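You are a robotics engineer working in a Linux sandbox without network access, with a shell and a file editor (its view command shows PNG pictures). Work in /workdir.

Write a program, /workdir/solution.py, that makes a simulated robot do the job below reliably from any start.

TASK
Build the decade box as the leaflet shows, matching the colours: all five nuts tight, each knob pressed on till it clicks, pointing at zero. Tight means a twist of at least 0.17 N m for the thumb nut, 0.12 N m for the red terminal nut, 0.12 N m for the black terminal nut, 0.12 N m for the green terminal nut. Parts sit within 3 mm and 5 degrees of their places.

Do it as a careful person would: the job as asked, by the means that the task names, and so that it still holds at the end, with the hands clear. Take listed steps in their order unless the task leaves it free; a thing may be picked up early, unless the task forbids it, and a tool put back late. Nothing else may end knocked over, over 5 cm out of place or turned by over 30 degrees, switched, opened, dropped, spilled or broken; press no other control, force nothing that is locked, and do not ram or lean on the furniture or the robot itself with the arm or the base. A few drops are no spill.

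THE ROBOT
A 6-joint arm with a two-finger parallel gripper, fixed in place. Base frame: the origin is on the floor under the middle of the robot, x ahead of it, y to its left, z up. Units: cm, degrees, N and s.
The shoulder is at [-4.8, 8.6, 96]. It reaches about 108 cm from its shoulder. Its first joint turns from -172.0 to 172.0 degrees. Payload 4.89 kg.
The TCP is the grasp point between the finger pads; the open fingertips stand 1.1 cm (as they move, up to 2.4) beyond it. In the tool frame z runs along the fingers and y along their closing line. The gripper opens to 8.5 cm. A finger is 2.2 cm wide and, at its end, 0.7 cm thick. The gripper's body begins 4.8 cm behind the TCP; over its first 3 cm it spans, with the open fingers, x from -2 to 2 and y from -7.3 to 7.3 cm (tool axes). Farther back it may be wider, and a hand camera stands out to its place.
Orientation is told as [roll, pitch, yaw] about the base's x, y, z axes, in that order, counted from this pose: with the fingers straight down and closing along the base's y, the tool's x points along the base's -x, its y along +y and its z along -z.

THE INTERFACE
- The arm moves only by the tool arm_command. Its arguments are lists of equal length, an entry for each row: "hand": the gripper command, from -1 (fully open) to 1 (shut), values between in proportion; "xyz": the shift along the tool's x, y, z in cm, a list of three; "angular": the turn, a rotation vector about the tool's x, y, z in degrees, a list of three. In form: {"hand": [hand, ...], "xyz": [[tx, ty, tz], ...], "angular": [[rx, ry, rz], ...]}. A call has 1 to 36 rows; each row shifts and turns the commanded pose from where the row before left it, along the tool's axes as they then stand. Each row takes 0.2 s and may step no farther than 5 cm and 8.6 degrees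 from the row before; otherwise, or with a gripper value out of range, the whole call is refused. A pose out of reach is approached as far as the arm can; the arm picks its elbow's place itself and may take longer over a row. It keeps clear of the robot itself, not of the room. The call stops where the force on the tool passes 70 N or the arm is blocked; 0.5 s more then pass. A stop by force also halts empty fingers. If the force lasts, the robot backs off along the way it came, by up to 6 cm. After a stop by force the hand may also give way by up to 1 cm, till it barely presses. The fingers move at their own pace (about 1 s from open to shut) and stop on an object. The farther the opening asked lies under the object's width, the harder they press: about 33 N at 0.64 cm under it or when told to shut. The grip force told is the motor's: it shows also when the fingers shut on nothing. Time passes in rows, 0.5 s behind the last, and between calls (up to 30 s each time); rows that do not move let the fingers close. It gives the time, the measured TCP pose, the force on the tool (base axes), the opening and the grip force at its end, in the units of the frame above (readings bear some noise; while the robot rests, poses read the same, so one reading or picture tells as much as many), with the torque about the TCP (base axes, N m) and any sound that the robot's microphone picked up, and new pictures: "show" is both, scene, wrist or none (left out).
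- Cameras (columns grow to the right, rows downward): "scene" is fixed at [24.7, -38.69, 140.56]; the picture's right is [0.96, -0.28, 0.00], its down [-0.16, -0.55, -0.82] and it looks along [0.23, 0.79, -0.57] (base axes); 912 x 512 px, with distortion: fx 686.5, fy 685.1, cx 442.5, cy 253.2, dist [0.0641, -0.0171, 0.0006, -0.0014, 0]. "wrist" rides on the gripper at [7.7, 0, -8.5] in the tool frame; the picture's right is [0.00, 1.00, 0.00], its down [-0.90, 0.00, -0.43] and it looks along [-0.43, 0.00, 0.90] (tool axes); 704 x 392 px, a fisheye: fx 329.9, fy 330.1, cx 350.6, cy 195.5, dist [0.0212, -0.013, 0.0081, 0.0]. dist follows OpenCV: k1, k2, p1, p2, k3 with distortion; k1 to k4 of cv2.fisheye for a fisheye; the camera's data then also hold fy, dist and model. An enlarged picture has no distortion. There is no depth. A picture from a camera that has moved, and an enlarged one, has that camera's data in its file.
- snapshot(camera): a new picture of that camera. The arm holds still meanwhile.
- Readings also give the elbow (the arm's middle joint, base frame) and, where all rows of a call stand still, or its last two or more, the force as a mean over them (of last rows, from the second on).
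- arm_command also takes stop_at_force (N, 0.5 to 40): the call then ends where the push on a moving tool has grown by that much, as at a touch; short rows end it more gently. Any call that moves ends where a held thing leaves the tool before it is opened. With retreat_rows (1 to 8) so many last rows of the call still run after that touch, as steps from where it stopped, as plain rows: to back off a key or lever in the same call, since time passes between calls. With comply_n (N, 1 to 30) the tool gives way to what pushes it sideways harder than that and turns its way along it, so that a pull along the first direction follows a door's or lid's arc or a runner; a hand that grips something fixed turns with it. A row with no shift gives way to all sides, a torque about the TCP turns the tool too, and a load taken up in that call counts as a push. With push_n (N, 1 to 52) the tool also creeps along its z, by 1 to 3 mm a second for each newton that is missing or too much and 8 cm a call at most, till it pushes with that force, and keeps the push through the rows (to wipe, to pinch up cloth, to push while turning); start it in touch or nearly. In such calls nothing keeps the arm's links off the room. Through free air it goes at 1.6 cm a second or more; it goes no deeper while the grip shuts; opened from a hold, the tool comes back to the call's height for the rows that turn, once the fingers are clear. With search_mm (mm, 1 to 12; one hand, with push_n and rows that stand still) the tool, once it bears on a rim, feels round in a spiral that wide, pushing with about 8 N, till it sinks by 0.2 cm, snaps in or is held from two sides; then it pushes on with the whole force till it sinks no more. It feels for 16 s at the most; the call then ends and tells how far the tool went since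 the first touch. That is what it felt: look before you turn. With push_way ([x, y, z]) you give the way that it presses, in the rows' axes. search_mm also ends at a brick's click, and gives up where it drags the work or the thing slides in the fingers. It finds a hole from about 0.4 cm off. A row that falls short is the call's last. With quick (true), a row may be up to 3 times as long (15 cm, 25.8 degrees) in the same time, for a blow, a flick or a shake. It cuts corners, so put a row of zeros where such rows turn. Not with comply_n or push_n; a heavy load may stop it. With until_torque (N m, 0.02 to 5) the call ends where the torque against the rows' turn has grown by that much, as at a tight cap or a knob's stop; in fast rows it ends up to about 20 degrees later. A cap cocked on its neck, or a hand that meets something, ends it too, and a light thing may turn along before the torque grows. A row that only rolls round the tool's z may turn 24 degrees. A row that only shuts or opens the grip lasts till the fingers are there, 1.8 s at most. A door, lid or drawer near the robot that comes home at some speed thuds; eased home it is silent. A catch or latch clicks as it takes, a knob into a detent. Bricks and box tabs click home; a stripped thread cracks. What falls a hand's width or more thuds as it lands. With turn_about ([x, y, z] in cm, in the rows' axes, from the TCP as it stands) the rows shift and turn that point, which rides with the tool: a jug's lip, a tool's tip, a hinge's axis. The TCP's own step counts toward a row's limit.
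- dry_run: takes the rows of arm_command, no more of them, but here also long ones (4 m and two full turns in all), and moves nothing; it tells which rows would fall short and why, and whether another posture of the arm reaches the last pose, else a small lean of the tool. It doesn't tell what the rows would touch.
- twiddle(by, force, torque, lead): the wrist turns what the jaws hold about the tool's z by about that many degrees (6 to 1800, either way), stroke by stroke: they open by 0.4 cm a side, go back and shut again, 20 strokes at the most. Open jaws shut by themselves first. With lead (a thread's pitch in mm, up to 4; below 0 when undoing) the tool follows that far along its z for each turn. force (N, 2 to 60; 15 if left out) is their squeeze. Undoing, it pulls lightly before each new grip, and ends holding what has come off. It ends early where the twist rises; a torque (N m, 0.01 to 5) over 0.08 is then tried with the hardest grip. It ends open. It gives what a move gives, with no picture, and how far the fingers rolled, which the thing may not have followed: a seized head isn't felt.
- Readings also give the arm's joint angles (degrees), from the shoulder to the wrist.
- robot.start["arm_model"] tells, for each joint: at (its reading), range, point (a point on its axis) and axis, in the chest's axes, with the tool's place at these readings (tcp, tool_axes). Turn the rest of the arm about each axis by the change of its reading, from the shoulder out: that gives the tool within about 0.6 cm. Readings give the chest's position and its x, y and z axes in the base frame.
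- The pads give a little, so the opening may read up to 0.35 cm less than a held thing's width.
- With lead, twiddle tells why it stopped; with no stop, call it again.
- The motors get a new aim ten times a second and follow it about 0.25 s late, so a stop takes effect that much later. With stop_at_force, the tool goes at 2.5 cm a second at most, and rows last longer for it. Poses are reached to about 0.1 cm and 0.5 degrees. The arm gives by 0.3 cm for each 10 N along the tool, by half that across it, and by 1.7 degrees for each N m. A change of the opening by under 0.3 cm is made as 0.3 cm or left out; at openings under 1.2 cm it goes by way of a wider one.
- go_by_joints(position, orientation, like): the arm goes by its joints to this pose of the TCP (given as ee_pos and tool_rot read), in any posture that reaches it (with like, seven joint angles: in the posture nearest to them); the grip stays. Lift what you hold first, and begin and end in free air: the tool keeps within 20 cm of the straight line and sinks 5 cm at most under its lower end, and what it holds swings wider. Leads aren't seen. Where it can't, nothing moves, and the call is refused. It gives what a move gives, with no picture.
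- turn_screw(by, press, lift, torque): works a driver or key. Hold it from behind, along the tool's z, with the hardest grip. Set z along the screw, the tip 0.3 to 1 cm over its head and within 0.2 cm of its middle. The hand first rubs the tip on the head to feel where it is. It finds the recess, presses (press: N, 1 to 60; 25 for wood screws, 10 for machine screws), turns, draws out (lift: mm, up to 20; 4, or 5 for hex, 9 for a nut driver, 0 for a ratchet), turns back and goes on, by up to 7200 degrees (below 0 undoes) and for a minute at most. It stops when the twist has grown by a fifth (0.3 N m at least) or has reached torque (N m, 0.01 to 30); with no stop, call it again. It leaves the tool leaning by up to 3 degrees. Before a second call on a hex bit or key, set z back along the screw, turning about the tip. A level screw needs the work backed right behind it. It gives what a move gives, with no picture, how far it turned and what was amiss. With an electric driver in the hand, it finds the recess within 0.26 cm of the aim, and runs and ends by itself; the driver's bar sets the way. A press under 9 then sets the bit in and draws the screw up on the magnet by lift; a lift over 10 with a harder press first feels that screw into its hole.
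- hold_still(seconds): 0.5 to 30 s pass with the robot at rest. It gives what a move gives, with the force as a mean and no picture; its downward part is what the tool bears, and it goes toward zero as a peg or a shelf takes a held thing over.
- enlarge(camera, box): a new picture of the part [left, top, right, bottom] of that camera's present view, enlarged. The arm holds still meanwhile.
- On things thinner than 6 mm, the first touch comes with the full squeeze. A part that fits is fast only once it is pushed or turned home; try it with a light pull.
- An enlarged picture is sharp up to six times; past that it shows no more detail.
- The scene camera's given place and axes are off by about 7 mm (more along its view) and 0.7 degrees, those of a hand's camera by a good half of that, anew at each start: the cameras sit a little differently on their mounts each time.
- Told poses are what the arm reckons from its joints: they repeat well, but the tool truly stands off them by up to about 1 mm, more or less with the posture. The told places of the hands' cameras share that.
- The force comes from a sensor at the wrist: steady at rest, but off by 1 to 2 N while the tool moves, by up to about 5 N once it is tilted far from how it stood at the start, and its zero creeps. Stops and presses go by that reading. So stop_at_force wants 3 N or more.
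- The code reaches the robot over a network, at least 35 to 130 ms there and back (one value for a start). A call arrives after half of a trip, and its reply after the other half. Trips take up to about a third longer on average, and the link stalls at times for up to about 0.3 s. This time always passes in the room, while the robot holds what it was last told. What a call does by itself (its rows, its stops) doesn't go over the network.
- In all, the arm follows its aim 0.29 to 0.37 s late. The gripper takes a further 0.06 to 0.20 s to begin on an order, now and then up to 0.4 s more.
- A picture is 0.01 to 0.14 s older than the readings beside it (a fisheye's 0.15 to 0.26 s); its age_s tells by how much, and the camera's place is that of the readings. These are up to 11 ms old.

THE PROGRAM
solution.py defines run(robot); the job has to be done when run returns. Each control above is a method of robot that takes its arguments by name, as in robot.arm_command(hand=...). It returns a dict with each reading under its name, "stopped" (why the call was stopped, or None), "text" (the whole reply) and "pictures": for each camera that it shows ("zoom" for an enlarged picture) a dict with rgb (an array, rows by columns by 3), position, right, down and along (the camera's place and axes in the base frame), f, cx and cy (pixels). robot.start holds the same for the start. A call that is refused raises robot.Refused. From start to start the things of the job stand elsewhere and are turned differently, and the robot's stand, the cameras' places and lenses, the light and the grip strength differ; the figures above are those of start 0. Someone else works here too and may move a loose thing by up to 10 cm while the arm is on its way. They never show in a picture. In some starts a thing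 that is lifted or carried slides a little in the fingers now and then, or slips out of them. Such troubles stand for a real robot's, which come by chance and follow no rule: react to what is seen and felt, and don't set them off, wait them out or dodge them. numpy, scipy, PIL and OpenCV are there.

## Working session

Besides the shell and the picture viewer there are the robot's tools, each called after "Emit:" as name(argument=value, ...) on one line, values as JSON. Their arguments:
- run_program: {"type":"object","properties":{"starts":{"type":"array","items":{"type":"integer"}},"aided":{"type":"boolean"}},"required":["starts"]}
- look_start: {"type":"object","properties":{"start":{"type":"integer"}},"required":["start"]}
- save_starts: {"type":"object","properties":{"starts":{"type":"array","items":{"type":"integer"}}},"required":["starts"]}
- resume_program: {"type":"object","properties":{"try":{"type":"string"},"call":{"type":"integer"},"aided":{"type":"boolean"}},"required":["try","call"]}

Start 0 reads:
time: 0.0
ee_pos: [23.8, 43.8, 101.09]
tool_rot: [0.0, 0.0, 0.0]
ft_force: [0.0, 0.0, 0.0]
torque: [0.0, 0.0, 0.0]
gripper_width: 8.5
grip_force: 0.0
joint angles: [51.4, -2.2, 0.0, 111.8, 109.7, 90.0, 51.4]
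elbow: [4.39, -0.79, 138.47]
chest position: [-0.0, 0.0, 96.01]
chest axes: [[1.0, 0.0, 0.0], [0.0, 1.0, 0.0], [0.0, 0.0, 1.0]]
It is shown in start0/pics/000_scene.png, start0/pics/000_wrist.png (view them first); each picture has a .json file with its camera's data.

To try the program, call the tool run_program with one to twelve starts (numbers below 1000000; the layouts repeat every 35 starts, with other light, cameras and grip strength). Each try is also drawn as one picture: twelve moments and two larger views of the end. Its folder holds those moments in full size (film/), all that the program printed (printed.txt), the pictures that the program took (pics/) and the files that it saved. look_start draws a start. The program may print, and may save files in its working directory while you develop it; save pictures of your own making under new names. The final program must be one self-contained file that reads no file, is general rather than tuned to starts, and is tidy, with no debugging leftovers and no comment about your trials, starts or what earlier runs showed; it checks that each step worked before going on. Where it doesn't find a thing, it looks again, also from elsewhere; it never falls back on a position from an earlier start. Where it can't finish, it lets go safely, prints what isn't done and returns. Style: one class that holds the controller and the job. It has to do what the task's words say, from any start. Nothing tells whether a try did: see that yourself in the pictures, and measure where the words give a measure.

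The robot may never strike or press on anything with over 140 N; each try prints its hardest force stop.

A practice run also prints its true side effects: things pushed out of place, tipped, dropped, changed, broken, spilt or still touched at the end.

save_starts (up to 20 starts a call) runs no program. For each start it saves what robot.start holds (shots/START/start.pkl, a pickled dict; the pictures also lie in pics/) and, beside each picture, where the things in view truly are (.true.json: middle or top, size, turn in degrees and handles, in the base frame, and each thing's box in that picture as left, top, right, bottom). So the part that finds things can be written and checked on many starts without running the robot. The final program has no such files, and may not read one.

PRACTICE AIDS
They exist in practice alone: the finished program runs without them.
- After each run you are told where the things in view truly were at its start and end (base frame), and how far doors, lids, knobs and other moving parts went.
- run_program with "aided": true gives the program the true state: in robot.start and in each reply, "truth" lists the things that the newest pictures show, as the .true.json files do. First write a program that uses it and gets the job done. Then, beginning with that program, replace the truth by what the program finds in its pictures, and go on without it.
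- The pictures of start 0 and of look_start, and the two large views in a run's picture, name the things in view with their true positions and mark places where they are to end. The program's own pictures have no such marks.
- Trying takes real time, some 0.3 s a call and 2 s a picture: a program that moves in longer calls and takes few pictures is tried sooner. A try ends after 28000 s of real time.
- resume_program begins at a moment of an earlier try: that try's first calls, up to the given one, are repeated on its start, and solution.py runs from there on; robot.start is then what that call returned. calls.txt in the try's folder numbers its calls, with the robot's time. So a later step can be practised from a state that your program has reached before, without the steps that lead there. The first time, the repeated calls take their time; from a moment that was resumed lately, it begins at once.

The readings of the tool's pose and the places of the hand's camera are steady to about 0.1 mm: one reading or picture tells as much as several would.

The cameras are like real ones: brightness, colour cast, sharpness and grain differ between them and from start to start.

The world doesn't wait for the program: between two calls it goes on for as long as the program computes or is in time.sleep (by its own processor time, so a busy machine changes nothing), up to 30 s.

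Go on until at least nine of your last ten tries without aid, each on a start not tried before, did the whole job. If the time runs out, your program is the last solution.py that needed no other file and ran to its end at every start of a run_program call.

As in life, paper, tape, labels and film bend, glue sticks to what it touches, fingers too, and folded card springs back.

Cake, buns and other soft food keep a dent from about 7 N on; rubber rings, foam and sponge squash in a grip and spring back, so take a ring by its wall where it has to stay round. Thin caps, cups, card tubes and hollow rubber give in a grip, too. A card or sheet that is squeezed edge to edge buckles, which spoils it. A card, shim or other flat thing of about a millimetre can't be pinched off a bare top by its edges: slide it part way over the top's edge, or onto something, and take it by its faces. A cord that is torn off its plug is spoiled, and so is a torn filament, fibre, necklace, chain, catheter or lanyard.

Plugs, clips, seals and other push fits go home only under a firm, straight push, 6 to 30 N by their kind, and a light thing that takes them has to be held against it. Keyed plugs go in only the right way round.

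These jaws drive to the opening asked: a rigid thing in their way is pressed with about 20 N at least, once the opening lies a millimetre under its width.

```bash
cd /workdir; ls -laR . | head -50; nproc; free -g; python3 -c "import cv2, numpy, scipy; print(cv2.__version__, numpy.__version__, scipy.__version__)"; cat start0/pics/*.json
```

```text
.:
total 16
drwxr-xr-x  4 agent agent 4096 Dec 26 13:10 .
drwxr-xr-x 22 root  root  4096 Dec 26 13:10 ..
drwxr-xr-x  2 agent agent 4096 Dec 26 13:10 pics
drwxr-xr-x  3 agent agent 4096 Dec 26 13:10 start0

./pics:
total 8
drwxr-xr-x 2 agent agent 4096 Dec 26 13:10 .
drwxr-xr-x 4 agent agent 4096 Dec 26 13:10 ..

./start0:
total 12
drwxr-xr-x 3 agent agent 4096 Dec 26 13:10 .
drwxr-xr-x 4 agent agent 4096 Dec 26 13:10 ..
drwxr-xr-x 2 agent agent 4096 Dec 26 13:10 pics

./start0/pics:
total 1032
drwxr-xr-x 2 agent agent   4096 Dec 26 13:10 .
drwxr-xr-x 3 agent agent   4096 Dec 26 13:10 ..
-rw-r--r-- 1 agent agent    275 Jan  1  1970 000_scene.json
-rw-r--r-- 1 agent agent 674211 Jan  1  1970 000_scene.png
-rw-r--r-- 1 agent agent    263 Jan  1  1970 000_wrist.json
-rw-r--r-- 1 agent agent 362392 Jan  1  1970 000_wrist.png
2
               total        used        free      shared  buff/cache   available
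Mem:               3           0           3           0           0           3
Swap:              0           0           0
4.12.0 2.3.5 1.16.1
{"position": [24.7, -38.69, 140.56], "right": [0.9591, -0.2832, 0.0], "down": [-0.1617, -0.5475, -0.8211], "along": [0.2325, 0.7874, -0.5709], "f": 686.5, "cx": 442.5, "cy": 253.2, "fy": 685.1, "dist": [0.0641, -0.0171, 0.0006, -0.0014, 0], "model": "radial", "age_s": 0.038}{"position": [16.09, 43.75, 109.57], "right": [-0.0014, 1.0, 0.0001], "down": [0.9024, 0.0012, 0.431], "along": [0.431, 0.0007, -0.9024], "f": 329.9, "cx": 350.6, "cy": 195.5, "fy": 330.1, "dist": [0.0212, -0.013, 0.0081, 0.0], "model": "fisheye", "age_s": 0.237}
```

View /workdir/start0/pics/000_scene.png

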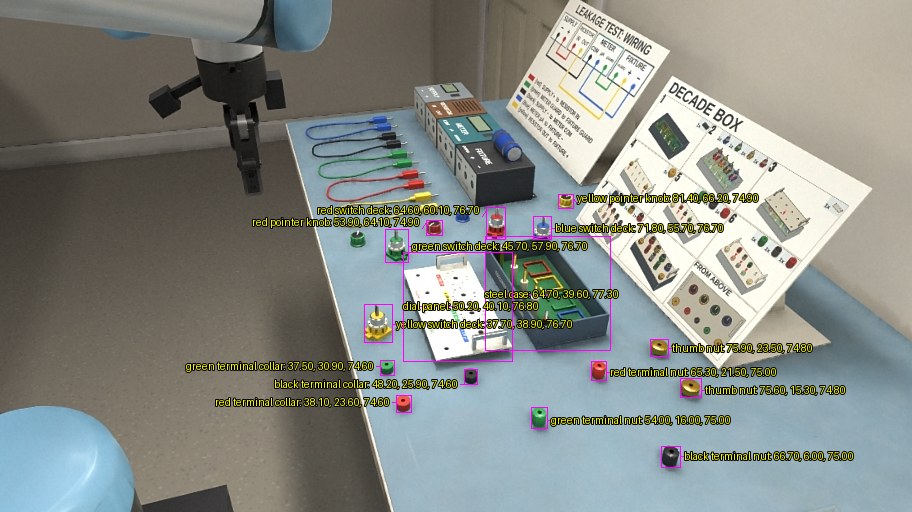

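View /workdir/start0/pics/000_wrist.png

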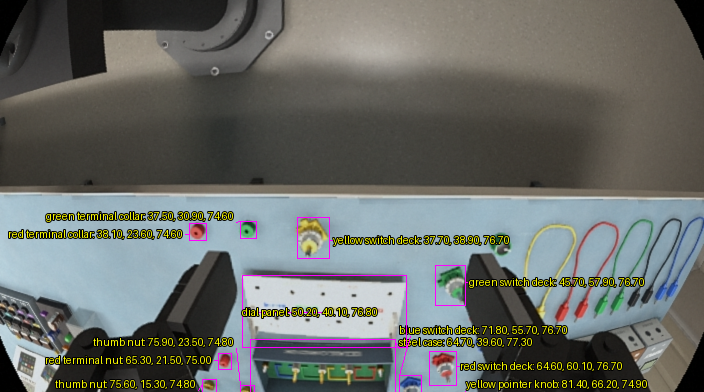

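```bash
cd /workdir; cat > solution.py <<'EOF'
import numpy as np, cv2, pickle
def run(robot):
    print(robot.start.keys())
    for k,v in robot.start.items():
        if k not in ('pictures',): print(k, v)
    boxes={'leaf':[600,70,880,370],'l1':[630,100,770,200],'l2':[720,140,860,260],'l3':[600,160,740,260],'l4':[680,210,820,310],'l5':[600,220,760,360],
     'case':[470,230,630,360],'panel':[390,240,530,370],'decks':[340,190,590,280],'near':[350,295,500,420],'nuts':[520,330,720,480]}
    for n,b in boxes.items():
        r=robot.enlarge(camera='scene',box=b)
        p=r['pictures']['zoom']
        print(n,{k:(v if k!='rgb' else v.shape) for k,v in p.items()}, r['time'] if 'time' in r else None)
EOF
```

```text
(no output)
```

Emit:
run_program(starts=[0], aided=true)

```text
start 0: the program ran to its end; ended at 1 s after 11 calls; force stops 0; side effects: none; picture: runs/001_start0/film.png
truly, at the start (base frame, cm): steel case middle [64.7, 39.6, 77.3], turned -90.0 degrees; red switch deck middle [64.6, 60.1, 76.7], turned -29.0 degrees; yellow switch deck middle [37.7, 38.9, 76.7], turned -62.0 degrees; green switch deck middle [45.7, 57.9, 76.7], turned 26.0 degrees; blue switch deck middle [71.8, 55.7, 76.7], turned 153.0 degrees; dial panel middle [50.2, 40.1, 76.8], turned -92.0 degrees; red terminal collar middle [38.1, 23.6, 74.6], turned -117.0 degrees; black terminal collar middle [48.2, 25.9, 74.6], turned 51.0 degrees; green terminal collar middle [37.5, 30.9, 74.6], turned 41.0 degrees; thumb nut middle [75.9, 23.5, 74.8], turned 126.0 degrees; thumb nut middle [75.6, 15.3, 74.8], turned -77.0 degrees; red terminal nut middle [65.3, 21.5, 75.0], turned -167.0 degrees; black terminal nut middle [66.7, 6.0, 75.0], turned -116.0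 degrees; green terminal nut middle [54.0, 16.0, 75.0], turned 54.0 degrees; red pointer knob middle [53.9, 64.1, 74.9], turned 125.0 degrees; yellow pointer knob middle [81.4, 66.2, 74.9], turned -65.0 degrees
truly, at the end (base frame, cm): steel case middle [64.7, 39.6, 77.3], turned -90.0 degrees; red switch deck middle [64.6, 60.1, 76.7], turned -29.0 degrees; yellow switch deck middle [37.7, 38.9, 76.7], turned -62.0 degrees; green switch deck middle [45.7, 57.9, 76.7], turned 26.0 degrees; blue switch deck middle [71.8, 55.7, 76.7], turned 153.0 degrees; dial panel middle [50.2, 40.1, 76.8], turned -92.0 degrees; red terminal collar middle [38.1, 23.6, 74.6], turned -117.0 degrees; black terminal collar middle [48.2, 25.9, 74.6], turned 51.0 degrees; green terminal collar middle [37.5, 30.9, 74.6], turned 41.0 degrees; thumb nut middle [75.9, 23.5, 74.8], turned 126.0 degrees; thumb nut middle [75.6, 15.3, 74.8], turned -77.0 degrees; red terminal nut middle [65.3, 21.5, 75.0], turned -167.0 degrees; black terminal nut middle [66.7, 6.0, 75.0], turned -116.0 degrees; green terminal nut middle [54.0, 16.0, 75.0], turned 54.0 degrees; red pointer knob middle [53.9, 64.1, 74.9], turned 125.0 degrees; yellow pointer knob middle [81.4, 66.2, 74.9], turned -65.0 degrees
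74, -0.5709]), 'f': 3534.2, 'cx': -857.3, 'cy': 785.5, 'age_s': 0.045, 'rgb': (514, 912, 3)} None
l2 {'position': array([ 24.7 , -38.69, 140.56]), 'right': array([ 0.9591, -0.2832,  0.    ]), 'down': array([-0.1617, -0.5475, -0.8211]), 'along': array([ 0.2325,  0.7874, -0.5709]), 'f': 2962.9, 'cx': -1022.1, 'cy': 485.0, 'age_s': 0.035, 'rgb': (514, 912, 3)} None
l3 {'position': array([ 24.7 , -38.69, 140.56]), 'right': array([ 0.9591, -0.2832,  0.    ]), 'down': array([-0.1617, -0.5475, -0.8211]), 'along': array([ 0.2325,  0.7874, -0.5709]), 'f': 3534.2, 'cx': -706.7, 'cy': 479.0, 'age_s': 0.049, 'rgb': (514, 912, 3)} None
l4 {'position': array([ 24.7 , -38.69, 140.56]), 'right': array([ 0.9591, -0.2832,  0.    ]), 'down': array([-0.1617, -0.5475, -0.8211]), 'along': array([ 0.2325,  0.7874, -0.5709]), 'f': 3545.8, 'cx': -1114.0, 'cy': 222.2, 'age_s': 0.052, 'rgb': (514, 912, 3)} None
l5 {'position': array([ 24.7 , -38.69, 140.56]), 'right': array([ 0.9591, -0.2832,  0.    ]), 'down': array([-0.1617, -0.5475, -0.8211]), 'along': array([ 0.2325,  0.7874, -0.5709]), 'f': 2523.9, 'cx': -409.9, 'cy': 122.0, 'age_s': 0.023, 'rgb': (514, 912, 3)} None
case {'position': array([ 24.7 , -38.69, 140.56]), 'right': array([ 0.9591, -0.2832,  0.    ]), 'down': array([-0.1617, -0.5475, -0.8211]), 'along': array([ 0.2325,  0.7874, -0.5709]), 'f': 2711.4, 'cx': 32.7, 'cy': 91.7, 'age_s': 0.026, 'rgb': (514, 912, 3)} None
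panel {'position': array([ 24.7 , -38.69, 140.56]), 'right': array([ 0.9591, -0.2832,  0.    ]), 'down': array([-0.1617, -0.5475, -0.8211]), 'along': array([ 0.2325,  0.7874, -0.5709]), 'f': 2713.0, 'cx': 386.8, 'cy': 52.2, 'age_s': 0.05, 'rgb': (514, 912, 3)} None
decks {'position': array([ 24.7 , -38.69, 140.56]), 'right': array([ 0.9591, -0.2832,  0.    ]), 'down': array([-0.1617, -0.5475, -0.8211]), 'along': array([ 0.2325,  0.7874, -0.5709]), 'f': 2508.9, 'cx': 373.9, 'cy': 323.4, 'age_s': 0.034, 'rgb': (514, 912, 3)} None
near {'position': array([ 24.7 , -38.69, 140.56]), 'right': array([ 0.9591, -0.2832,  0.    ]), 'down': array([-0.1617, -0.5475, -0.8211]), 'along': array([ 0.2325,  0.7874, -0.5709]), 'f': 2829.7, 'cx': 527.7, 'cy': -172.5, 'age_s': 0.047, 'rgb': (514, 912, 3)} None
nuts {'position': array([ 24.7 , -38.69, 140.56]), 'right': array([ 0.9591, -0.2832,  0.    ]), 'down': array([-0.1617, -0.5475, -0.8211]), 'along': array([ 0.2325,  0.7874, -0.5709]), 'f': 2361.9, 'cx': -149.8, 'cy': -262.1, 'age_s': 0.028, 'rgb': (514, 912, 3)} None
```

Emit:
save_starts(starts=[0,1,2,3,4,5,6,7,8,9,10,11,12,13,14,15,16,17,18,19])

```text
shots/0: start.pkl, pics/000_scene.true.json, pics/000_wrist.true.json
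shots/1: start.pkl, pics/000_scene.true.json, pics/000_wrist.true.json
shots/2: start.pkl, pics/000_scene.true.json, pics/000_wrist.true.json
shots/3: start.pkl, pics/000_scene.true.json, pics/000_wrist.true.json
shots/4: start.pkl, pics/000_scene.true.json, pics/000_wrist.true.json
shots/5: start.pkl, pics/000_scene.true.json, pics/000_wrist.true.json
shots/6: start.pkl, pics/000_scene.true.json, pics/000_wrist.true.json
shots/7: start.pkl, pics/000_scene.true.json, pics/000_wrist.true.json
shots/8: start.pkl, pics/000_scene.true.json, pics/000_wrist.true.json
shots/9: start.pkl, pics/000_scene.true.json, pics/000_wrist.true.json
shots/10: start.pkl, pics/000_scene.true.json, pics/000_wrist.true.json
shots/11: start.pkl, pics/000_scene.true.json, pics/000_wrist.true.json
shots/12: start.pkl, pics/000_scene.true.json, pics/000_wrist.true.json
shots/13: start.pkl, pics/000_scene.true.json, pics/000_wrist.true.json
shots/14: start.pkl, pics/000_scene.true.json, pics/000_wrist.true.json
shots/15: start.pkl, pics/000_scene.true.json, pics/000_wrist.true.json
shots/16: start.pkl, pics/000_scene.true.json, pics/000_wrist.true.json
shots/17: start.pkl, pics/000_scene.true.json, pics/000_wrist.true.json
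shots/18: start.pkl, pics/000_scene.true.json, pics/000_wrist.true.json
shots/19: start.pkl, pics/000_scene.true.json, pics/000_wrist.true.json
```

```bash
cd /workdir; ls -R runs | head -60; head -c 5000 runs/001_start0/printed.txt; echo; cat shots/0/pics/000_scene.true.json
```

```text
runs:
001_start0

runs/001_start0:
calls.txt
film
film.png
pics
printed.txt
solution.py

runs/001_start0/film:
00_0s.png
01_0s.png
02_0s.png
03_0s.png
04_0s.png
05_0s.png
06_1s.png
07_1s.png
08_1s.png
09_1s.png
10_1s.png
11_1s.png

runs/001_start0/pics:
000_scene.json
000_scene.png
000_wrist.json
000_wrist.png
001_zoom.json
001_zoom.png
002_zoom.json
002_zoom.png
003_zoom.json
003_zoom.png
004_zoom.json
004_zoom.png
005_zoom.json
005_zoom.png
006_zoom.json
006_zoom.png
007_zoom.json
007_zoom.png
008_zoom.json
008_zoom.png
009_zoom.json
009_zoom.png
010_zoom.json
010_zoom.png
011_zoom.json
011_zoom.png
dict_keys(['stopped', 'text', 'time', 'ee_pos', 'tool_rot', 'ft_force', 'torque', 'gripper_width', 'grip_force', 'joint angles', 'elbow', 'chest position', 'chest axes', 'truth', 'pictures', 'arm_model'])
stopped None
text time: 0.0
ee_pos: [23.8, 43.8, 101.09]
tool_rot: [0.0, 0.0, 0.0]
ft_force: [0.0, 0.0, 0.0]
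torque: [0.0, 0.0, 0.0]
gripper_width: 8.5
grip_force: 0.0
joint angles: [51.4, -2.2, 0.0, 111.8, 109.7, 90.0, 51.4]
elbow: [4.39, -0.79, 138.47]
chest position: [-0.0, 0.0, 96.01]
chest axes: [[1.0, 0.0, 0.0], [0.0, 1.0, 0.0], [0.0, 0.0, 1.0]]
time 0.0
ee_pos [23.8, 43.8, 101.09]
tool_rot [0.0, 0.0, 0.0]
ft_force [0.0, 0.0, 0.0]
torque [0.0, 0.0, 0.0]
gripper_width 8.5
grip_force 0.0
joint angles [51.4, -2.2, 0.0, 111.8, 109.7, 90.0, 51.4]
elbow [4.39, -0.79, 138.47]
chest position [-0.0, 0.0, 96.01]
chest axes [[1.0, 0.0, 0.0], [0.0, 1.0, 0.0], [0.0, 0.0, 1.0]]
truth [{'name': 'steel case', 'centre': [64.7, 39.6, 77.3], 'size': [22.0, 11.2, 6.7], 'yaw': -90.0, 'tilt': 0, 'foot_top_z': [74.0, 80.7]}, {'name': 'red switch deck', 'centre': [64.6, 60.1, 76.7], 'size': [3.0, 3.7, 5.3], 'yaw': -29.0, 'tilt': 0, 'foot_top_z': [74.0, 79.3]}, {'name': 'yellow switch deck', 'centre': [37.7, 38.9, 76.7], 'size': [3.0, 3.7, 5.3], 'yaw': -62.0, 'tilt': 0, 'foot_top_z': [74.0, 79.3]}, {'name': 'green switch deck', 'centre': [45.7, 57.9, 76.7], 'size': [3.0, 3.7, 5.3], 'yaw': 26.0, 'tilt': 0, 'foot_top_z': [74.0, 79.3]}, {'name': 'blue switch deck', 'centre': [71.8, 55.7, 76.7], 'size': [3.0, 3.7, 5.3], 'yaw': 153.0, 'tilt': 0, 'foot_top_z': [74.0, 79.3]}, {'name': 'dial panel', 'centre': [50.2, 40.1, 76.8], 'size': [22.0, 11.2, 2.8], 'yaw': -92.0, 'tilt': 0, 'foot_top_z': [75.4, 78.2]}, {'name': 'red terminal collar', 'centre': [38.1, 23.6, 74.6], 'size': [1.9, 1.9, 1.2], 'yaw': -117.0, 'tilt': 0, 'foot_top_z': [74.0, 75.2]}, {'name': 'black terminal collar', 'centre': [48.2, 25.9, 74.6], 'size': [1.9, 1.9, 1.2], 'yaw': 51.0, 'tilt': 0, 'foot_top_z': [74.0, 75.2]}, {'name': 'green terminal collar', 'centre': [37.5, 30.9, 74.6], 'size': [1.9, 1.9, 1.2], 'yaw': 41.0, 'tilt': 0, 'foot_top_z':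 [74.0, 75.2]}, {'name': 'thumb nut', 'centre': [75.9, 23.5, 74.8], 'size': [2.4, 2.4, 1.6], 'yaw': 126.0, 'tilt': 0, 'foot_top_z': [74.0, 75.6]}, {'name': 'thumb nut', 'centre': [75.6, 15.3, 74.8], 'size': [2.4, 2.4, 1.6], 'yaw': -77.0, 'tilt': 0, 'foot_top_z': [74.0, 75.6]}, {'name': 'red terminal nut', 'centre': [65.3, 21.5, 75.0], 'size': [1.8, 1.8, 2.1], 'yaw': -167.0, 'tilt': 0, 'foot_top_z': [74.0, 76.1]}, {'name': 'black terminal nut', 'centre': [66.7, 6.0, 75.0], 'size': [1.8, 1.8, 2.1], 'yaw': -116.0, 'tilt': 0, 'foot_top_z': [74.0, 76.1]}, {'name': 'green terminal nut', 'centre': [54.0, 16.0, 75.0], 'size': [1.8, 1.8, 2.1], 'yaw': 54.0, 'tilt': 0, 'foot_top_z': [74.0, 76.1]}, {'name': 'red pointer knob', 'centre': [53.9, 64.1, 74.9], 'size': [2.5, 2.5, 1.8], 'yaw': 125.0, 'tilt': 0, 'foot_top_z': [74.0, 75.7]}, {'name': 'yellow pointer knob', 'centre': [81.4, 66.2, 74.9], 'size': [2.5, 2.5, 1.8], 'yaw': -65.0, 'tilt': 0, 'foot_top_z': [74.0, 75.7]}]
arm_model {'at': [51.42, -2.18, 0.0, 111.81, 109.69, 90.0, 51.38], 'range': [[-170.0, 170.0], [-95.0, 112.0], [0.0, 0.0], [2.0, 164.0], [-66.0, 273.0], [-170.0, 170.0], [-175.0, 175.0]], 'point': [[6.0, 0.0, 0.0], [-4.79, 8.61, 0.0], [-4.79, 8.61, 0.0], [4.45, -0.83, 42.47], [27.47, 28.04, 29.3], [17.54, 35.96, 29.3], [23.78, 43.78, 19.31]], 'axis': [[0.0, 0.0, 1.0], [-0.7818, 0.6235, 0.0], [0.0, 0.0, 0.0], [-0.7818, 0.6235, 0.0], [0.7818, -0.6235, 0.0], [-0.6235, -0.7818, -0.0009], [0.0006, 0.0007, -1.0]], 'slides': [False, False, False, False, False, False, False], 'tcp': [23.79, 43.79, 5.1], 'tool_axes': [[-1.0, -0.0007, -0.0006], [-0.0007, 1.0, 0.0007], [0.0006, 0.0007, -1.0]]}
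leaf {'position': array([ 24.7 , -38.69, 140.56]), 'right': array([ 0.9591, -0.2832,  0.    ]), 'down': array([-0.1617, -0.5475, -0.8211]), 'along': array([ 0.2325,  0.7874, -0.5709]), 'f': 1180.3, 'cx': 118.9, 'cy': 313.5, 'age_s': 0.031, 'rgb': (514, 912, 3)} None
l1 {'position': array([ 24.7 , -38.69, 140.56]), 'right': array([ 0.9591, -0.2832,  0.    ]), 'down': array([-0.1617, -0.5475, -0.8211]), 'along': array([ 0.2325,  0.7874, -0.5709]), 'f': 3534.2, 'cx': -857.3, 'cy': 785.5, 'age_s': 0.045, 'rgb': (514, 912, 3)} None
l2 {'position': array([ 24.7 , -38.69, 140.56]), 'right': array([ 0.9591, -0.2832,  0.    ]), 'down': array([-0.1617, -0.5475, -0.8211]), 'along': array([ 0.2325,  0.7874, -0.5709]), 'f': 2962.9, 'cx': -1022.1, 'cy': 485.0, 'age_s': 0.035, 'rgb': (514, 912, 3)} None
l3 {'position': array([ 24.7 , -38.69, 140.56]), 'right': array([ 0.9591, -0.2832,  0.    ]), 'down': array([-0.1617, -0.5475, -0.8211]), 'along': array([ 0.2325,  0.7874, -0.5709]), 'f': 3534.2, 'cx': -706.7, 'cy': 479.0, 'age_s': 0.049, 'rgb': (514, 912, 3)} None
l4 {'position': array([ 24.7 , -38.69, 140.56]), 'right': array([ 0.9591, -0.2832,  0.    ]), 'down': array([-0.1617, -0.5475, -0.8211]), 'along':
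{"time_s": 0.0, "things": [{"name": "steel case", "centre": [64.7, 39.6, 77.3], "size": [22.0, 11.2, 6.7], "yaw": -90.0, "tilt": 0, "foot_top_z": [74.0, 80.7], "box": [485, 236, 610, 350]}, {"name": "red switch deck", "centre": [64.6, 60.1, 76.7], "size": [3.0, 3.7, 5.3], "yaw": -29.0, "tilt": 0, "foot_top_z": [74.0, 79.3], "box": [486, 207, 505, 239]}, {"name": "yellow switch deck", "centre": [37.7, 38.9, 76.7], "size": [3.0, 3.7, 5.3], "yaw": -62.0, "tilt": 0, "foot_top_z": [74.0, 79.3], "box": [364, 304, 392, 342]}, {"name": "green switch deck", "centre": [45.7, 57.9, 76.7], "size": [3.0, 3.7, 5.3], "yaw": 26.0, "tilt": 0, "foot_top_z": [74.0, 79.3], "box": [385, 229, 408, 262]}, {"name": "blue switch deck", "centre": [71.8, 55.7, 76.7], "size": [3.0, 3.7, 5.3], "yaw": 153.0, "tilt": 0, "foot_top_z": [74.0, 79.3], "box": [533, 216, 551, 239]}, {"name": "dial panel", "centre": [50.2, 40.1, 76.8], "size": [22.0, 11.2, 2.8], "yaw": -92.0, "tilt": 0, "foot_top_z": [75.4, 78.2], "box": [403, 252, 512, 361]}, {"name": "red terminal collar", "centre": [38.1, 23.6, 74.6], "size": [1.9, 1.9, 1.2], "yaw": -117.0, "tilt": 0, "foot_top_z": [74.0, 75.2], "box": [396, 395, 411, 412]}, {"name": "black terminal collar", "centre": [48.2, 25.9, 74.6], "size": [1.9, 1.9, 1.2], "yaw": 51.0, "tilt": 0, "foot_top_z": [74.0, 75.2], "box": [464, 369, 477, 384]}, {"name": "green terminal collar", "centre": [37.5, 30.9, 74.6], "size": [1.9, 1.9, 1.2], "yaw": 41.0, "tilt": 0, "foot_top_z": [74.0, 75.2], "box": [380, 360, 394, 375]}, {"name": "thumb nut", "centre": [75.9, 23.5, 74.8], "size": [2.4, 2.4, 1.6], "yaw": 126.0, "tilt": 0, "foot_top_z": [74.0, 75.6], "box": [650, 339, 668, 356]}, {"name": "thumb nut", "centre": [75.6, 15.3, 74.8], "size": [2.4, 2.4, 1.6], "yaw": -77.0, "tilt": 0, "foot_top_z":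 [74.0, 75.6], "box": [680, 378, 701, 397]}, {"name": "red terminal nut", "centre": [65.3, 21.5, 75.0], "size": [1.8, 1.8, 2.1], "yaw": -167.0, "tilt": 0, "foot_top_z": [74.0, 76.1], "box": [591, 361, 606, 380]}, {"name": "black terminal nut", "centre": [66.7, 6.0, 75.0], "size": [1.8, 1.8, 2.1], "yaw": -116.0, "tilt": 0, "foot_top_z": [74.0, 76.1], "box": [661, 446, 680, 467]}, {"name": "green terminal nut", "centre": [54.0, 16.0, 75.0], "size": [1.8, 1.8, 2.1], "yaw": 54.0, "tilt": 0, "foot_top_z": [74.0, 76.1], "box": [531, 407, 547, 428]}, {"name": "red pointer knob", "centre": [53.9, 64.1, 74.9], "size": [2.5, 2.5, 1.8], "yaw": 125.0, "tilt": 0, "foot_top_z": [74.0, 75.7], "box": [426, 220, 442, 235]}, {"name": "yellow pointer knob", "centre": [81.4, 66.2, 74.9], "size": [2.5, 2.5, 1.8], "yaw": -65.0, "tilt": 0, "foot_top_z": [74.0, 75.7], "box": [558, 194, 573, 208]}]}
```

View /workdir/runs/001_start0/pics/001_zoom.png

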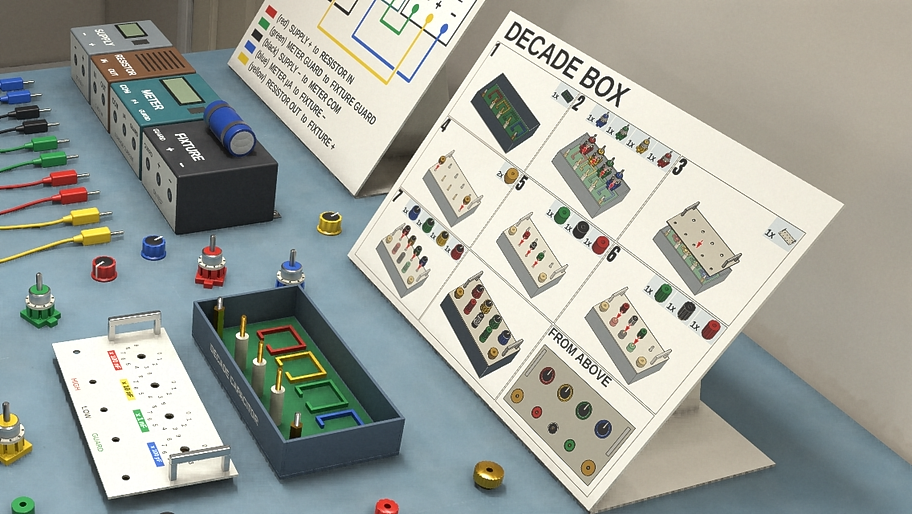

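View /workdir/runs/001_start0/pics/002_zoom.png

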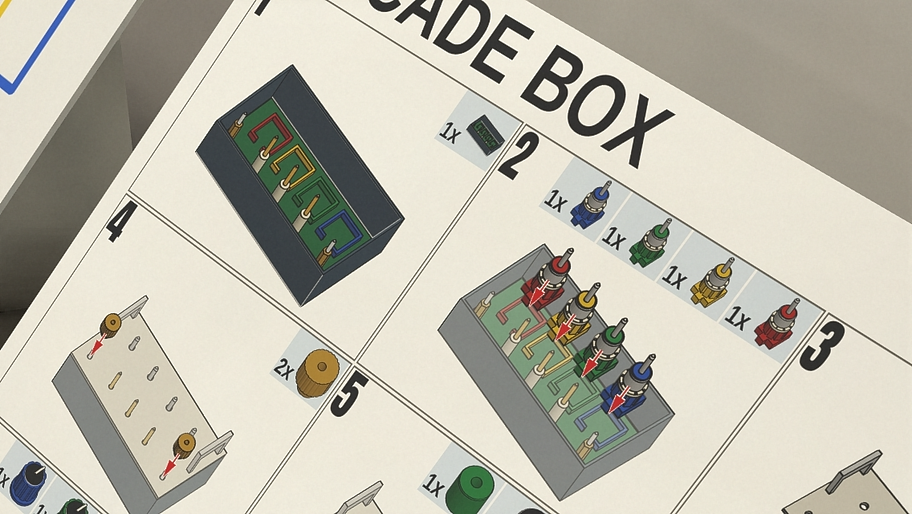

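View /workdir/runs/001_start0/pics/003_zoom.png

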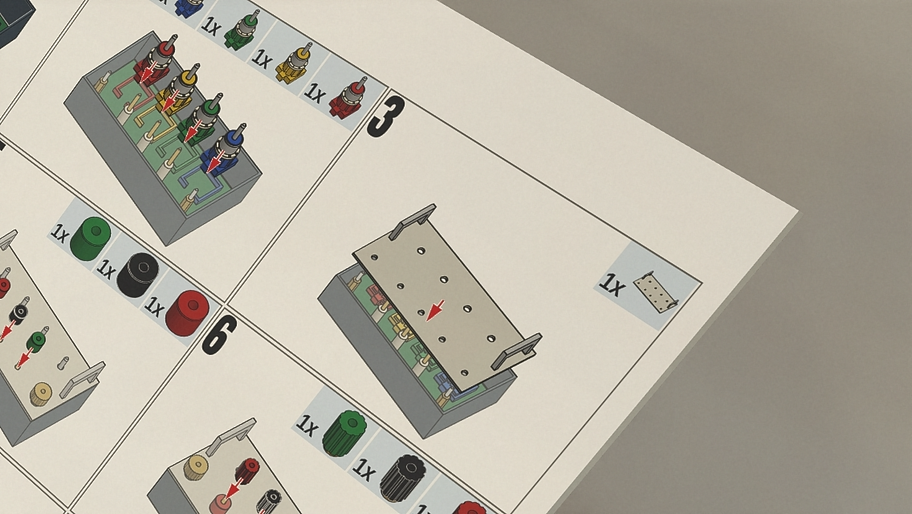

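View /workdir/runs/001_start0/pics/006_zoom.png

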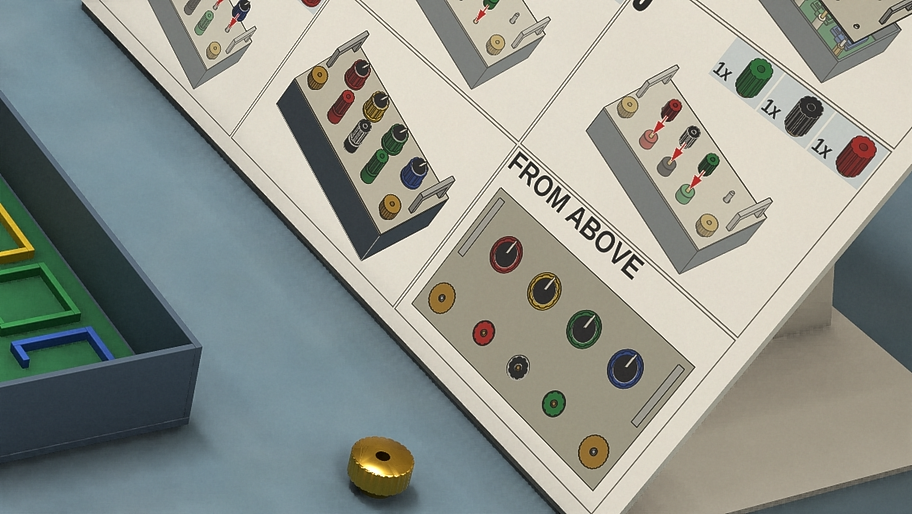

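View /workdir/runs/001_start0/pics/007_zoom.png

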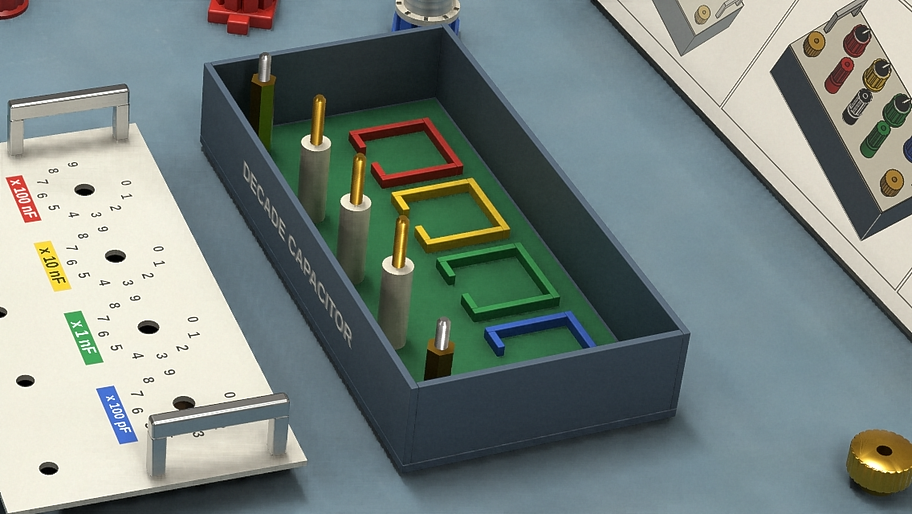

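View /workdir/runs/001_start0/pics/008_zoom.png

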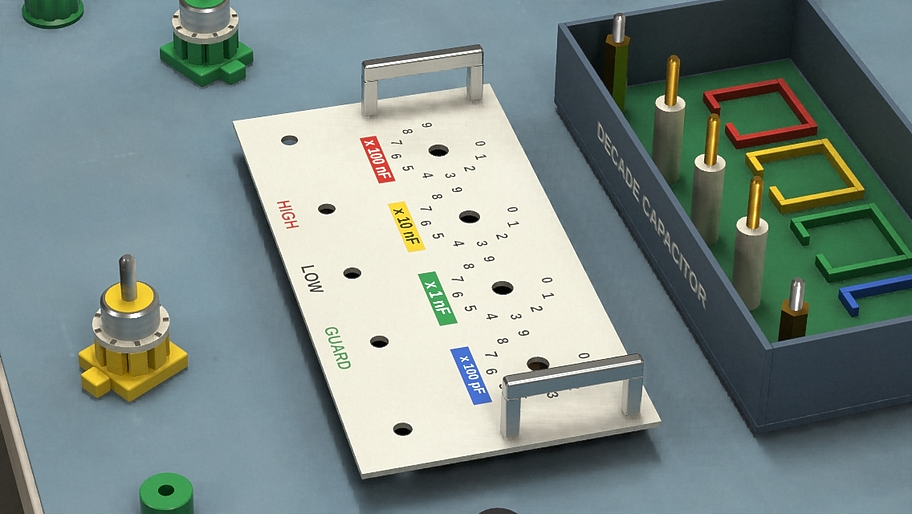

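View /workdir/runs/001_start0/pics/009_zoom.png

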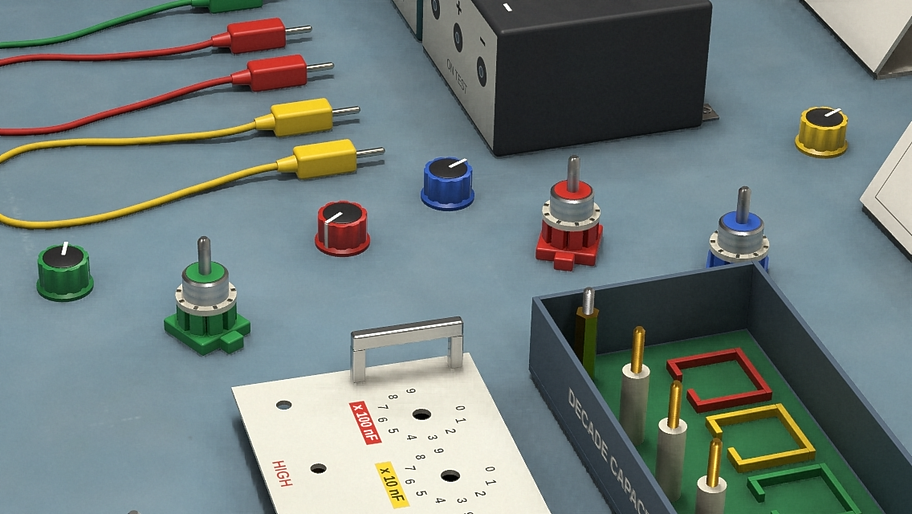

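View /workdir/runs/001_start0/pics/010_zoom.png

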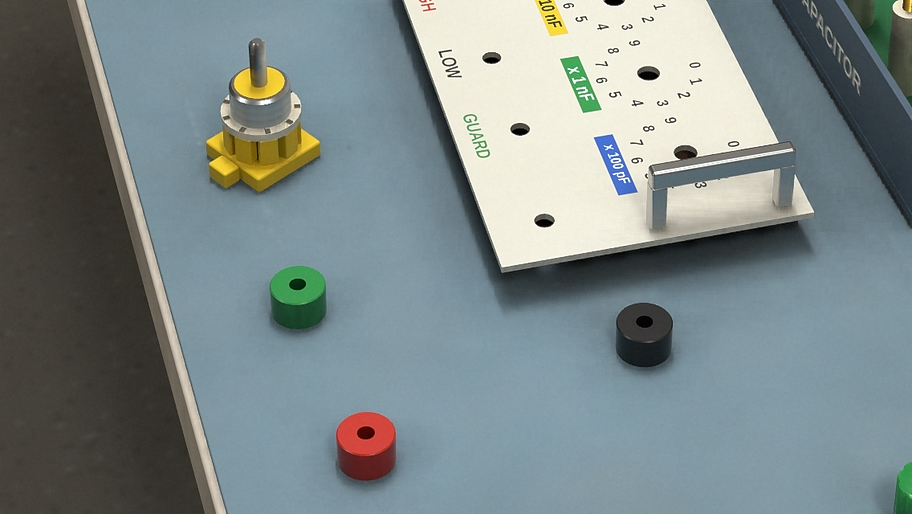

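```bash
cd /workdir; mkdir -p dev view; cat > dev/mont.py <<'EOF'
import cv2, numpy as np, sys
def montage(files, out, cols=2, scale=1.0):
    ims=[cv2.imread(f) if isinstance(f,str) else f for f in files]
    h=max(i.shape[0] for i in ims); w=max(i.shape[1] for i in ims)
    rows=(len(ims)+cols-1)//cols
    M=np.zeros((rows*h,cols*w,3),np.uint8)
    for k,i in enumerate(ims):
        r,c=divmod(k,cols); M[r*h:r*h+i.shape[0],c*w:c*w+i.shape[1]]=i
    if scale!=1: M=cv2.resize(M,None,fx=scale,fy=scale,interpolation=cv2.INTER_AREA)
    cv2.imwrite(out,M)
if __name__=='__main__':
    montage(sys.argv[4:],sys.argv[1],int(sys.argv[2]),float(sys.argv[3]))
EOF
python3 dev/mont.py view/m1.png 3 0.7 shots/{1,2,3,4,5,6,7,8,9}/pics/000_scene.png
python3 - <<'EOF'
import pickle, json, numpy as np
for s in range(20):
    d=pickle.load(open(f'/workdir/shots/{s}/start.pkl','rb'))
    t=json.load(open(f'/workdir/shots/{s}/pics/000_scene.true.json'))['things']
    T={x['name']:x for x in t}
    sc=d['pictures']['scene'];w=d['pictures']['wrist']
    print(s,d['ee_pos'],d['tool_rot'],d['chest position'],'cam',sc['position'],sc['f'],sc['rgb'].shape,w['f'],w['rgb'].shape,w.get('model'),np.round(w['position']-np.array(d['ee_pos']),1))
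    for n in ('steel case','dial panel'):
        if n in T: print('    ',n,T[n]['centre'],T[n]['yaw'],T[n]['size'],T[n]['foot_top_z'], end='')
    print(len(t))
EOF
```

```text
0 [23.8, 43.8, 101.09] [0.0, 0.0, 0.0] [-0.0, 0.0, 96.01] cam [ 24.7  -38.69 140.56] 686.5 (512, 912, 3) 329.9 (392, 704, 3) fisheye [-7.7 -0.   8.5]
     steel case [64.7, 39.6, 77.3] -90.0 [22.0, 11.2, 6.7] [74.0, 80.7]     dial panel [50.2, 40.1, 76.8] -92.0 [22.0, 11.2, 2.8] [75.4, 78.2]16
1 [55.9, 3.46, 104.3] [0.0, 0.1, 0.0] [-0.01, 0.02, 95.99] cam [ 26.29  85.71 140.25] 540.8 (512, 912, 3) 329.9 (392, 704, 3) fisheye [-7.6  0.   8.5]
     steel case [74.5, 36.2, 77.3] -90.0 [22.0, 11.2, 6.7] [74.0, 80.7]     dial panel [53.4, 36.3, 76.8] -105.0 [22.0, 11.2, 2.8] [75.4, 78.2]16
2 [46.06, 25.81, 106.99] [0.1, 0.0, -0.2] [0.0, -0.0, 96.01] cam [ 43.88 -28.56 140.95] 608.3 (512, 912, 3) 329.9 (392, 704, 3) fisheye [-7.7  0.   8.5]
     steel case [69.3, 37.5, 77.3] 102.0 [22.0, 11.2, 6.7] [74.0, 80.7]     dial panel [53.7, 36.3, 76.8] -90.0 [22.0, 11.2, 2.8] [75.4, 78.2]16
3 [56.03, -0.39, 107.61] [0.0, 0.0, 0.0] [-0.01, 0.01, 96.01] cam [  7.54 142.19 159.3 ] 686.5 (512, 912, 3) 329.9 (392, 704, 3) fisheye [-7.6 -0.   8.5]
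     steel case [65.6, 57.1, 77.3] 98.0 [22.0, 11.2, 6.7] [74.0, 80.7]     dial panel [50.3, 54.7, 76.8] -86.0 [22.0, 11.2, 2.8] [75.4, 78.2]16
4 [49.74, 26.2, 99.99] [0.0, 0.0, 0.0] [-0.0, 0.02, 96.0] cam [ 36.6  108.69 155.26] 548.4 (512, 912, 3) 329.9 (392, 704, 3) fisheye [-7.7 -0.   8.5]
     steel case [68.5, 54.2, 77.3] -89.0 [22.0, 11.2, 6.7] [74.0, 80.7]     dial panel [53.3, 50.5, 76.8] -92.0 [22.0, 11.2, 2.8] [75.4, 78.2]16
5 [33.96, 35.53, 109.21] [0.0, 0.0, 0.0] [-0.01, 0.0, 96.0] cam [ 53.15 -24.45 134.64] 669.9 (512, 912, 3) 329.9 (392, 704, 3) fisheye [-7.7  0.   8.5]
     steel case [67.9, 51.4, 77.3] -81.0 [22.0, 11.2, 6.7] [74.0, 80.7]     dial panel [52.6, 49.9, 76.8] -87.0 [22.0, 11.2, 2.8] [75.4, 78.2]16
6 [28.42, 55.59, 103.36] [0.0, 0.0, 0.0] [-0.0, 0.0, 95.99] cam [  0.82  -9.56 139.41] 673.4 (512, 912, 3) 329.9 (392, 704, 3) fisheye [-7.7 -0.   8.5]
     steel case [65.4, 44.5, 77.3] -95.0 [22.0, 11.2, 6.7] [74.0, 80.7]     dial panel [49.5, 51.4, 76.8] -88.0 [22.0, 11.2, 2.8] [75.4, 78.2]16
7 [48.08, -14.13, 102.49] [0.0, 0.0, 0.0] [0.02, -0.01, 96.01] cam [ 86.19  45.03 187.86] 686.5 (512, 912, 3) 329.9 (392, 704, 3) fisheye [-7.7  0.   8.5]
     steel case [72.6, -25.8, 77.3] -133.0 [22.0, 11.2, 6.7] [74.0, 80.7]     dial panel [63.4, -9.6, 76.8] -130.0 [22.0, 11.2, 2.8] [75.4, 78.2]16
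8 [17.85, 42.09, 99.67] [0.0, 0.0, 0.0] [0.01, -0.02, 96.02] cam [ 31.3  118.13 133.95] 678.3 (512, 912, 3) 329.9 (392, 704, 3) fisheye [-7.7 -0.   8.5]
     steel case [56.4, 42.8, 77.3] -89.0 [22.0, 11.2, 6.7] [74.0, 80.7]     dial panel [42.1, 42.8, 76.8] -89.0 [22.0, 11.2, 2.8] [75.4, 78.2]16
9 [48.14, -13.96, 106.77] [0.0, 0.0, 0.0] [0.0, -0.02, 96.0] cam [ 35.47  78.36 156.  ] 620.6 (512, 912, 3) 329.9 (392, 704, 3) fisheye [-7.7 -0.   8.5]
     steel case [67.7, 36.7, 77.3] -92.0 [22.0, 11.2, 6.7] [74.0, 80.7]     dial panel [53.9, 39.9, 76.8] -90.0 [22.0, 11.2, 2.8] [75.4, 78.2]16
10 [28.09, 35.18, 105.85] [0.0, 0.1, 0.0] [-0.01, 0.01, 96.0] cam [ 38.79 -18.09 154.28] 686.5 (512, 912, 3) 329.9 (392, 704, 3) fisheye [-7.7  0.   8.5]
     steel case [79.5, 41.2, 77.3] -90.0 [22.0, 11.2, 6.7] [74.0, 80.7]     dial panel [62.3, 41.5, 76.8] -85.0 [22.0, 11.2, 2.8] [75.4, 78.2]16
11 [14.24, 51.68, 106.29] [0.0, 0.0, 0.0] [0.01, -0.01, 96.02] cam [ 23.56 -14.04 149.47] 569.4 (512, 912, 3) 329.9 (392, 704, 3) fisheye [-7.7  0.   8.4]
     steel case [64.1, 44.0, 77.3] -89.0 [22.0, 11.2, 6.7] [74.0, 80.7]     dial panel [50.3, 49.0, 76.8] -85.0 [22.0, 11.2, 2.8] [75.4, 78.2]16
12 [28.49, 40.21, 103.66] [0.0, -0.1, 0.1] [0.01, 0.01, 96.01] cam [ 22.52 -20.72 136.37] 614.3 (512, 912, 3) 329.9 (392, 704, 3) fisheye [-7.7  0.   8.5]
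     steel case [64.1, 47.3, 77.3] -91.0 [22.0, 11.2, 6.7] [74.0, 80.7]     dial panel [43.6, 48.5, 76.8] -85.0 [22.0, 11.2, 2.8] [75.4, 78.2]16
13 [19.47, 53.61, 99.37] [0.1, 0.0, 0.0] [0.0, 0.01, 96.0] cam [ 13.87 -22.88 133.11] 635.9 (512, 912, 3) 329.9 (392, 704, 3) fisheye [-7.6  0.   8.5]
     steel case [58.1, 44.0, 77.3] -97.0 [22.0, 11.2, 6.7] [74.0, 80.7]     dial panel [43.4, 46.4, 76.8] -88.0 [22.0, 11.2, 2.8] [75.4, 78.2]16
14 [59.44, 2.06, 106.17] [0.0, 0.0, 0.0] [0.01, 0.02, 96.0] cam [ 16.68  90.79 147.47] 538.5 (512, 912, 3) 329.9 (392, 704, 3) fisheye [-7.7 -0.   8.5]
     steel case [63.9, 37.7, 77.3] -94.0 [22.0, 11.2, 6.7] [74.0, 80.7]     dial panel [49.8, 39.6, 76.8] -87.0 [22.0, 11.2, 2.8] [75.4, 78.2]16
15 [54.11, -2.2, 99.01] [0.0, 0.0, 0.0] [0.0, 0.0, 95.99] cam [ 18.7   81.9  156.36] 590.2 (512, 912, 3) 329.9 (392, 704, 3) fisheye [-7.7  0.   8.4]
     steel case [67.6, 44.6, 77.3] 84.0 [22.0, 11.2, 6.7] [74.0, 80.7]     dial panel [53.0, 46.2, 76.8] -90.0 [22.0, 11.2, 2.8] [75.4, 78.2]16
16 [36.75, 44.71, 101.71] [0.0, -0.1, 0.1] [-0.0, -0.02, 96.0] cam [ 24.34 -18.22 135.07] 686.5 (512, 912, 3) 329.9 (392, 704, 3) fisheye [-7.6 -0.   8.5]
     steel case [78.9, 42.5, 77.3] -91.0 [22.0, 11.2, 6.7] [74.0, 80.7]     dial panel [63.0, 34.3, 76.8] -84.0 [22.0, 11.2, 2.8] [75.4, 78.2]16
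17 [25.4, 41.04, 107.87] [0.0, 0.0, 0.1] [0.0, 0.01, 96.01] cam [  5.87 -14.   143.74] 686.5 (512, 912, 3) 329.9 (392, 704, 3) fisheye [-7.6  0.   8.5]
     steel case [68.9, 40.7, 77.3] -91.0 [22.0, 11.2, 6.7] [74.0, 80.7]     dial panel [54.4, 45.9, 76.8] -98.0 [22.0, 11.2, 2.8] [75.4, 78.2]16
18 [14.18, 41.79, 108.95] [0.0, 0.0, 0.0] [0.02, -0.0, 95.99] cam [-10.59  97.15 144.41] 686.5 (512, 912, 3) 329.9 (392, 704, 3) fisheye [-7.7  0.   8.5]
     steel case [62.6, 51.5, 77.3] -89.0 [22.0, 11.2, 6.7] [74.0, 80.7]     dial panel [48.1, 46.9, 76.8] -87.0 [22.0, 11.2, 2.8] [75.4, 78.2]16
19 [32.19, 41.04, 107.03] [0.0, 0.0, 0.1] [0.01, -0.0, 96.01] cam [ 24.43  -6.15 159.45] 686.5 (512, 912, 3) 329.9 (392, 704, 3) fisheye [-7.7 -0.   8.5]
     steel case [76.9, 40.0, 77.3] -96.0 [22.0, 11.2, 6.7] [74.0, 80.7]     dial panel [63.0, 41.2, 76.8] -90.0 [22.0, 11.2, 2.8] [75.4, 78.2]16
```

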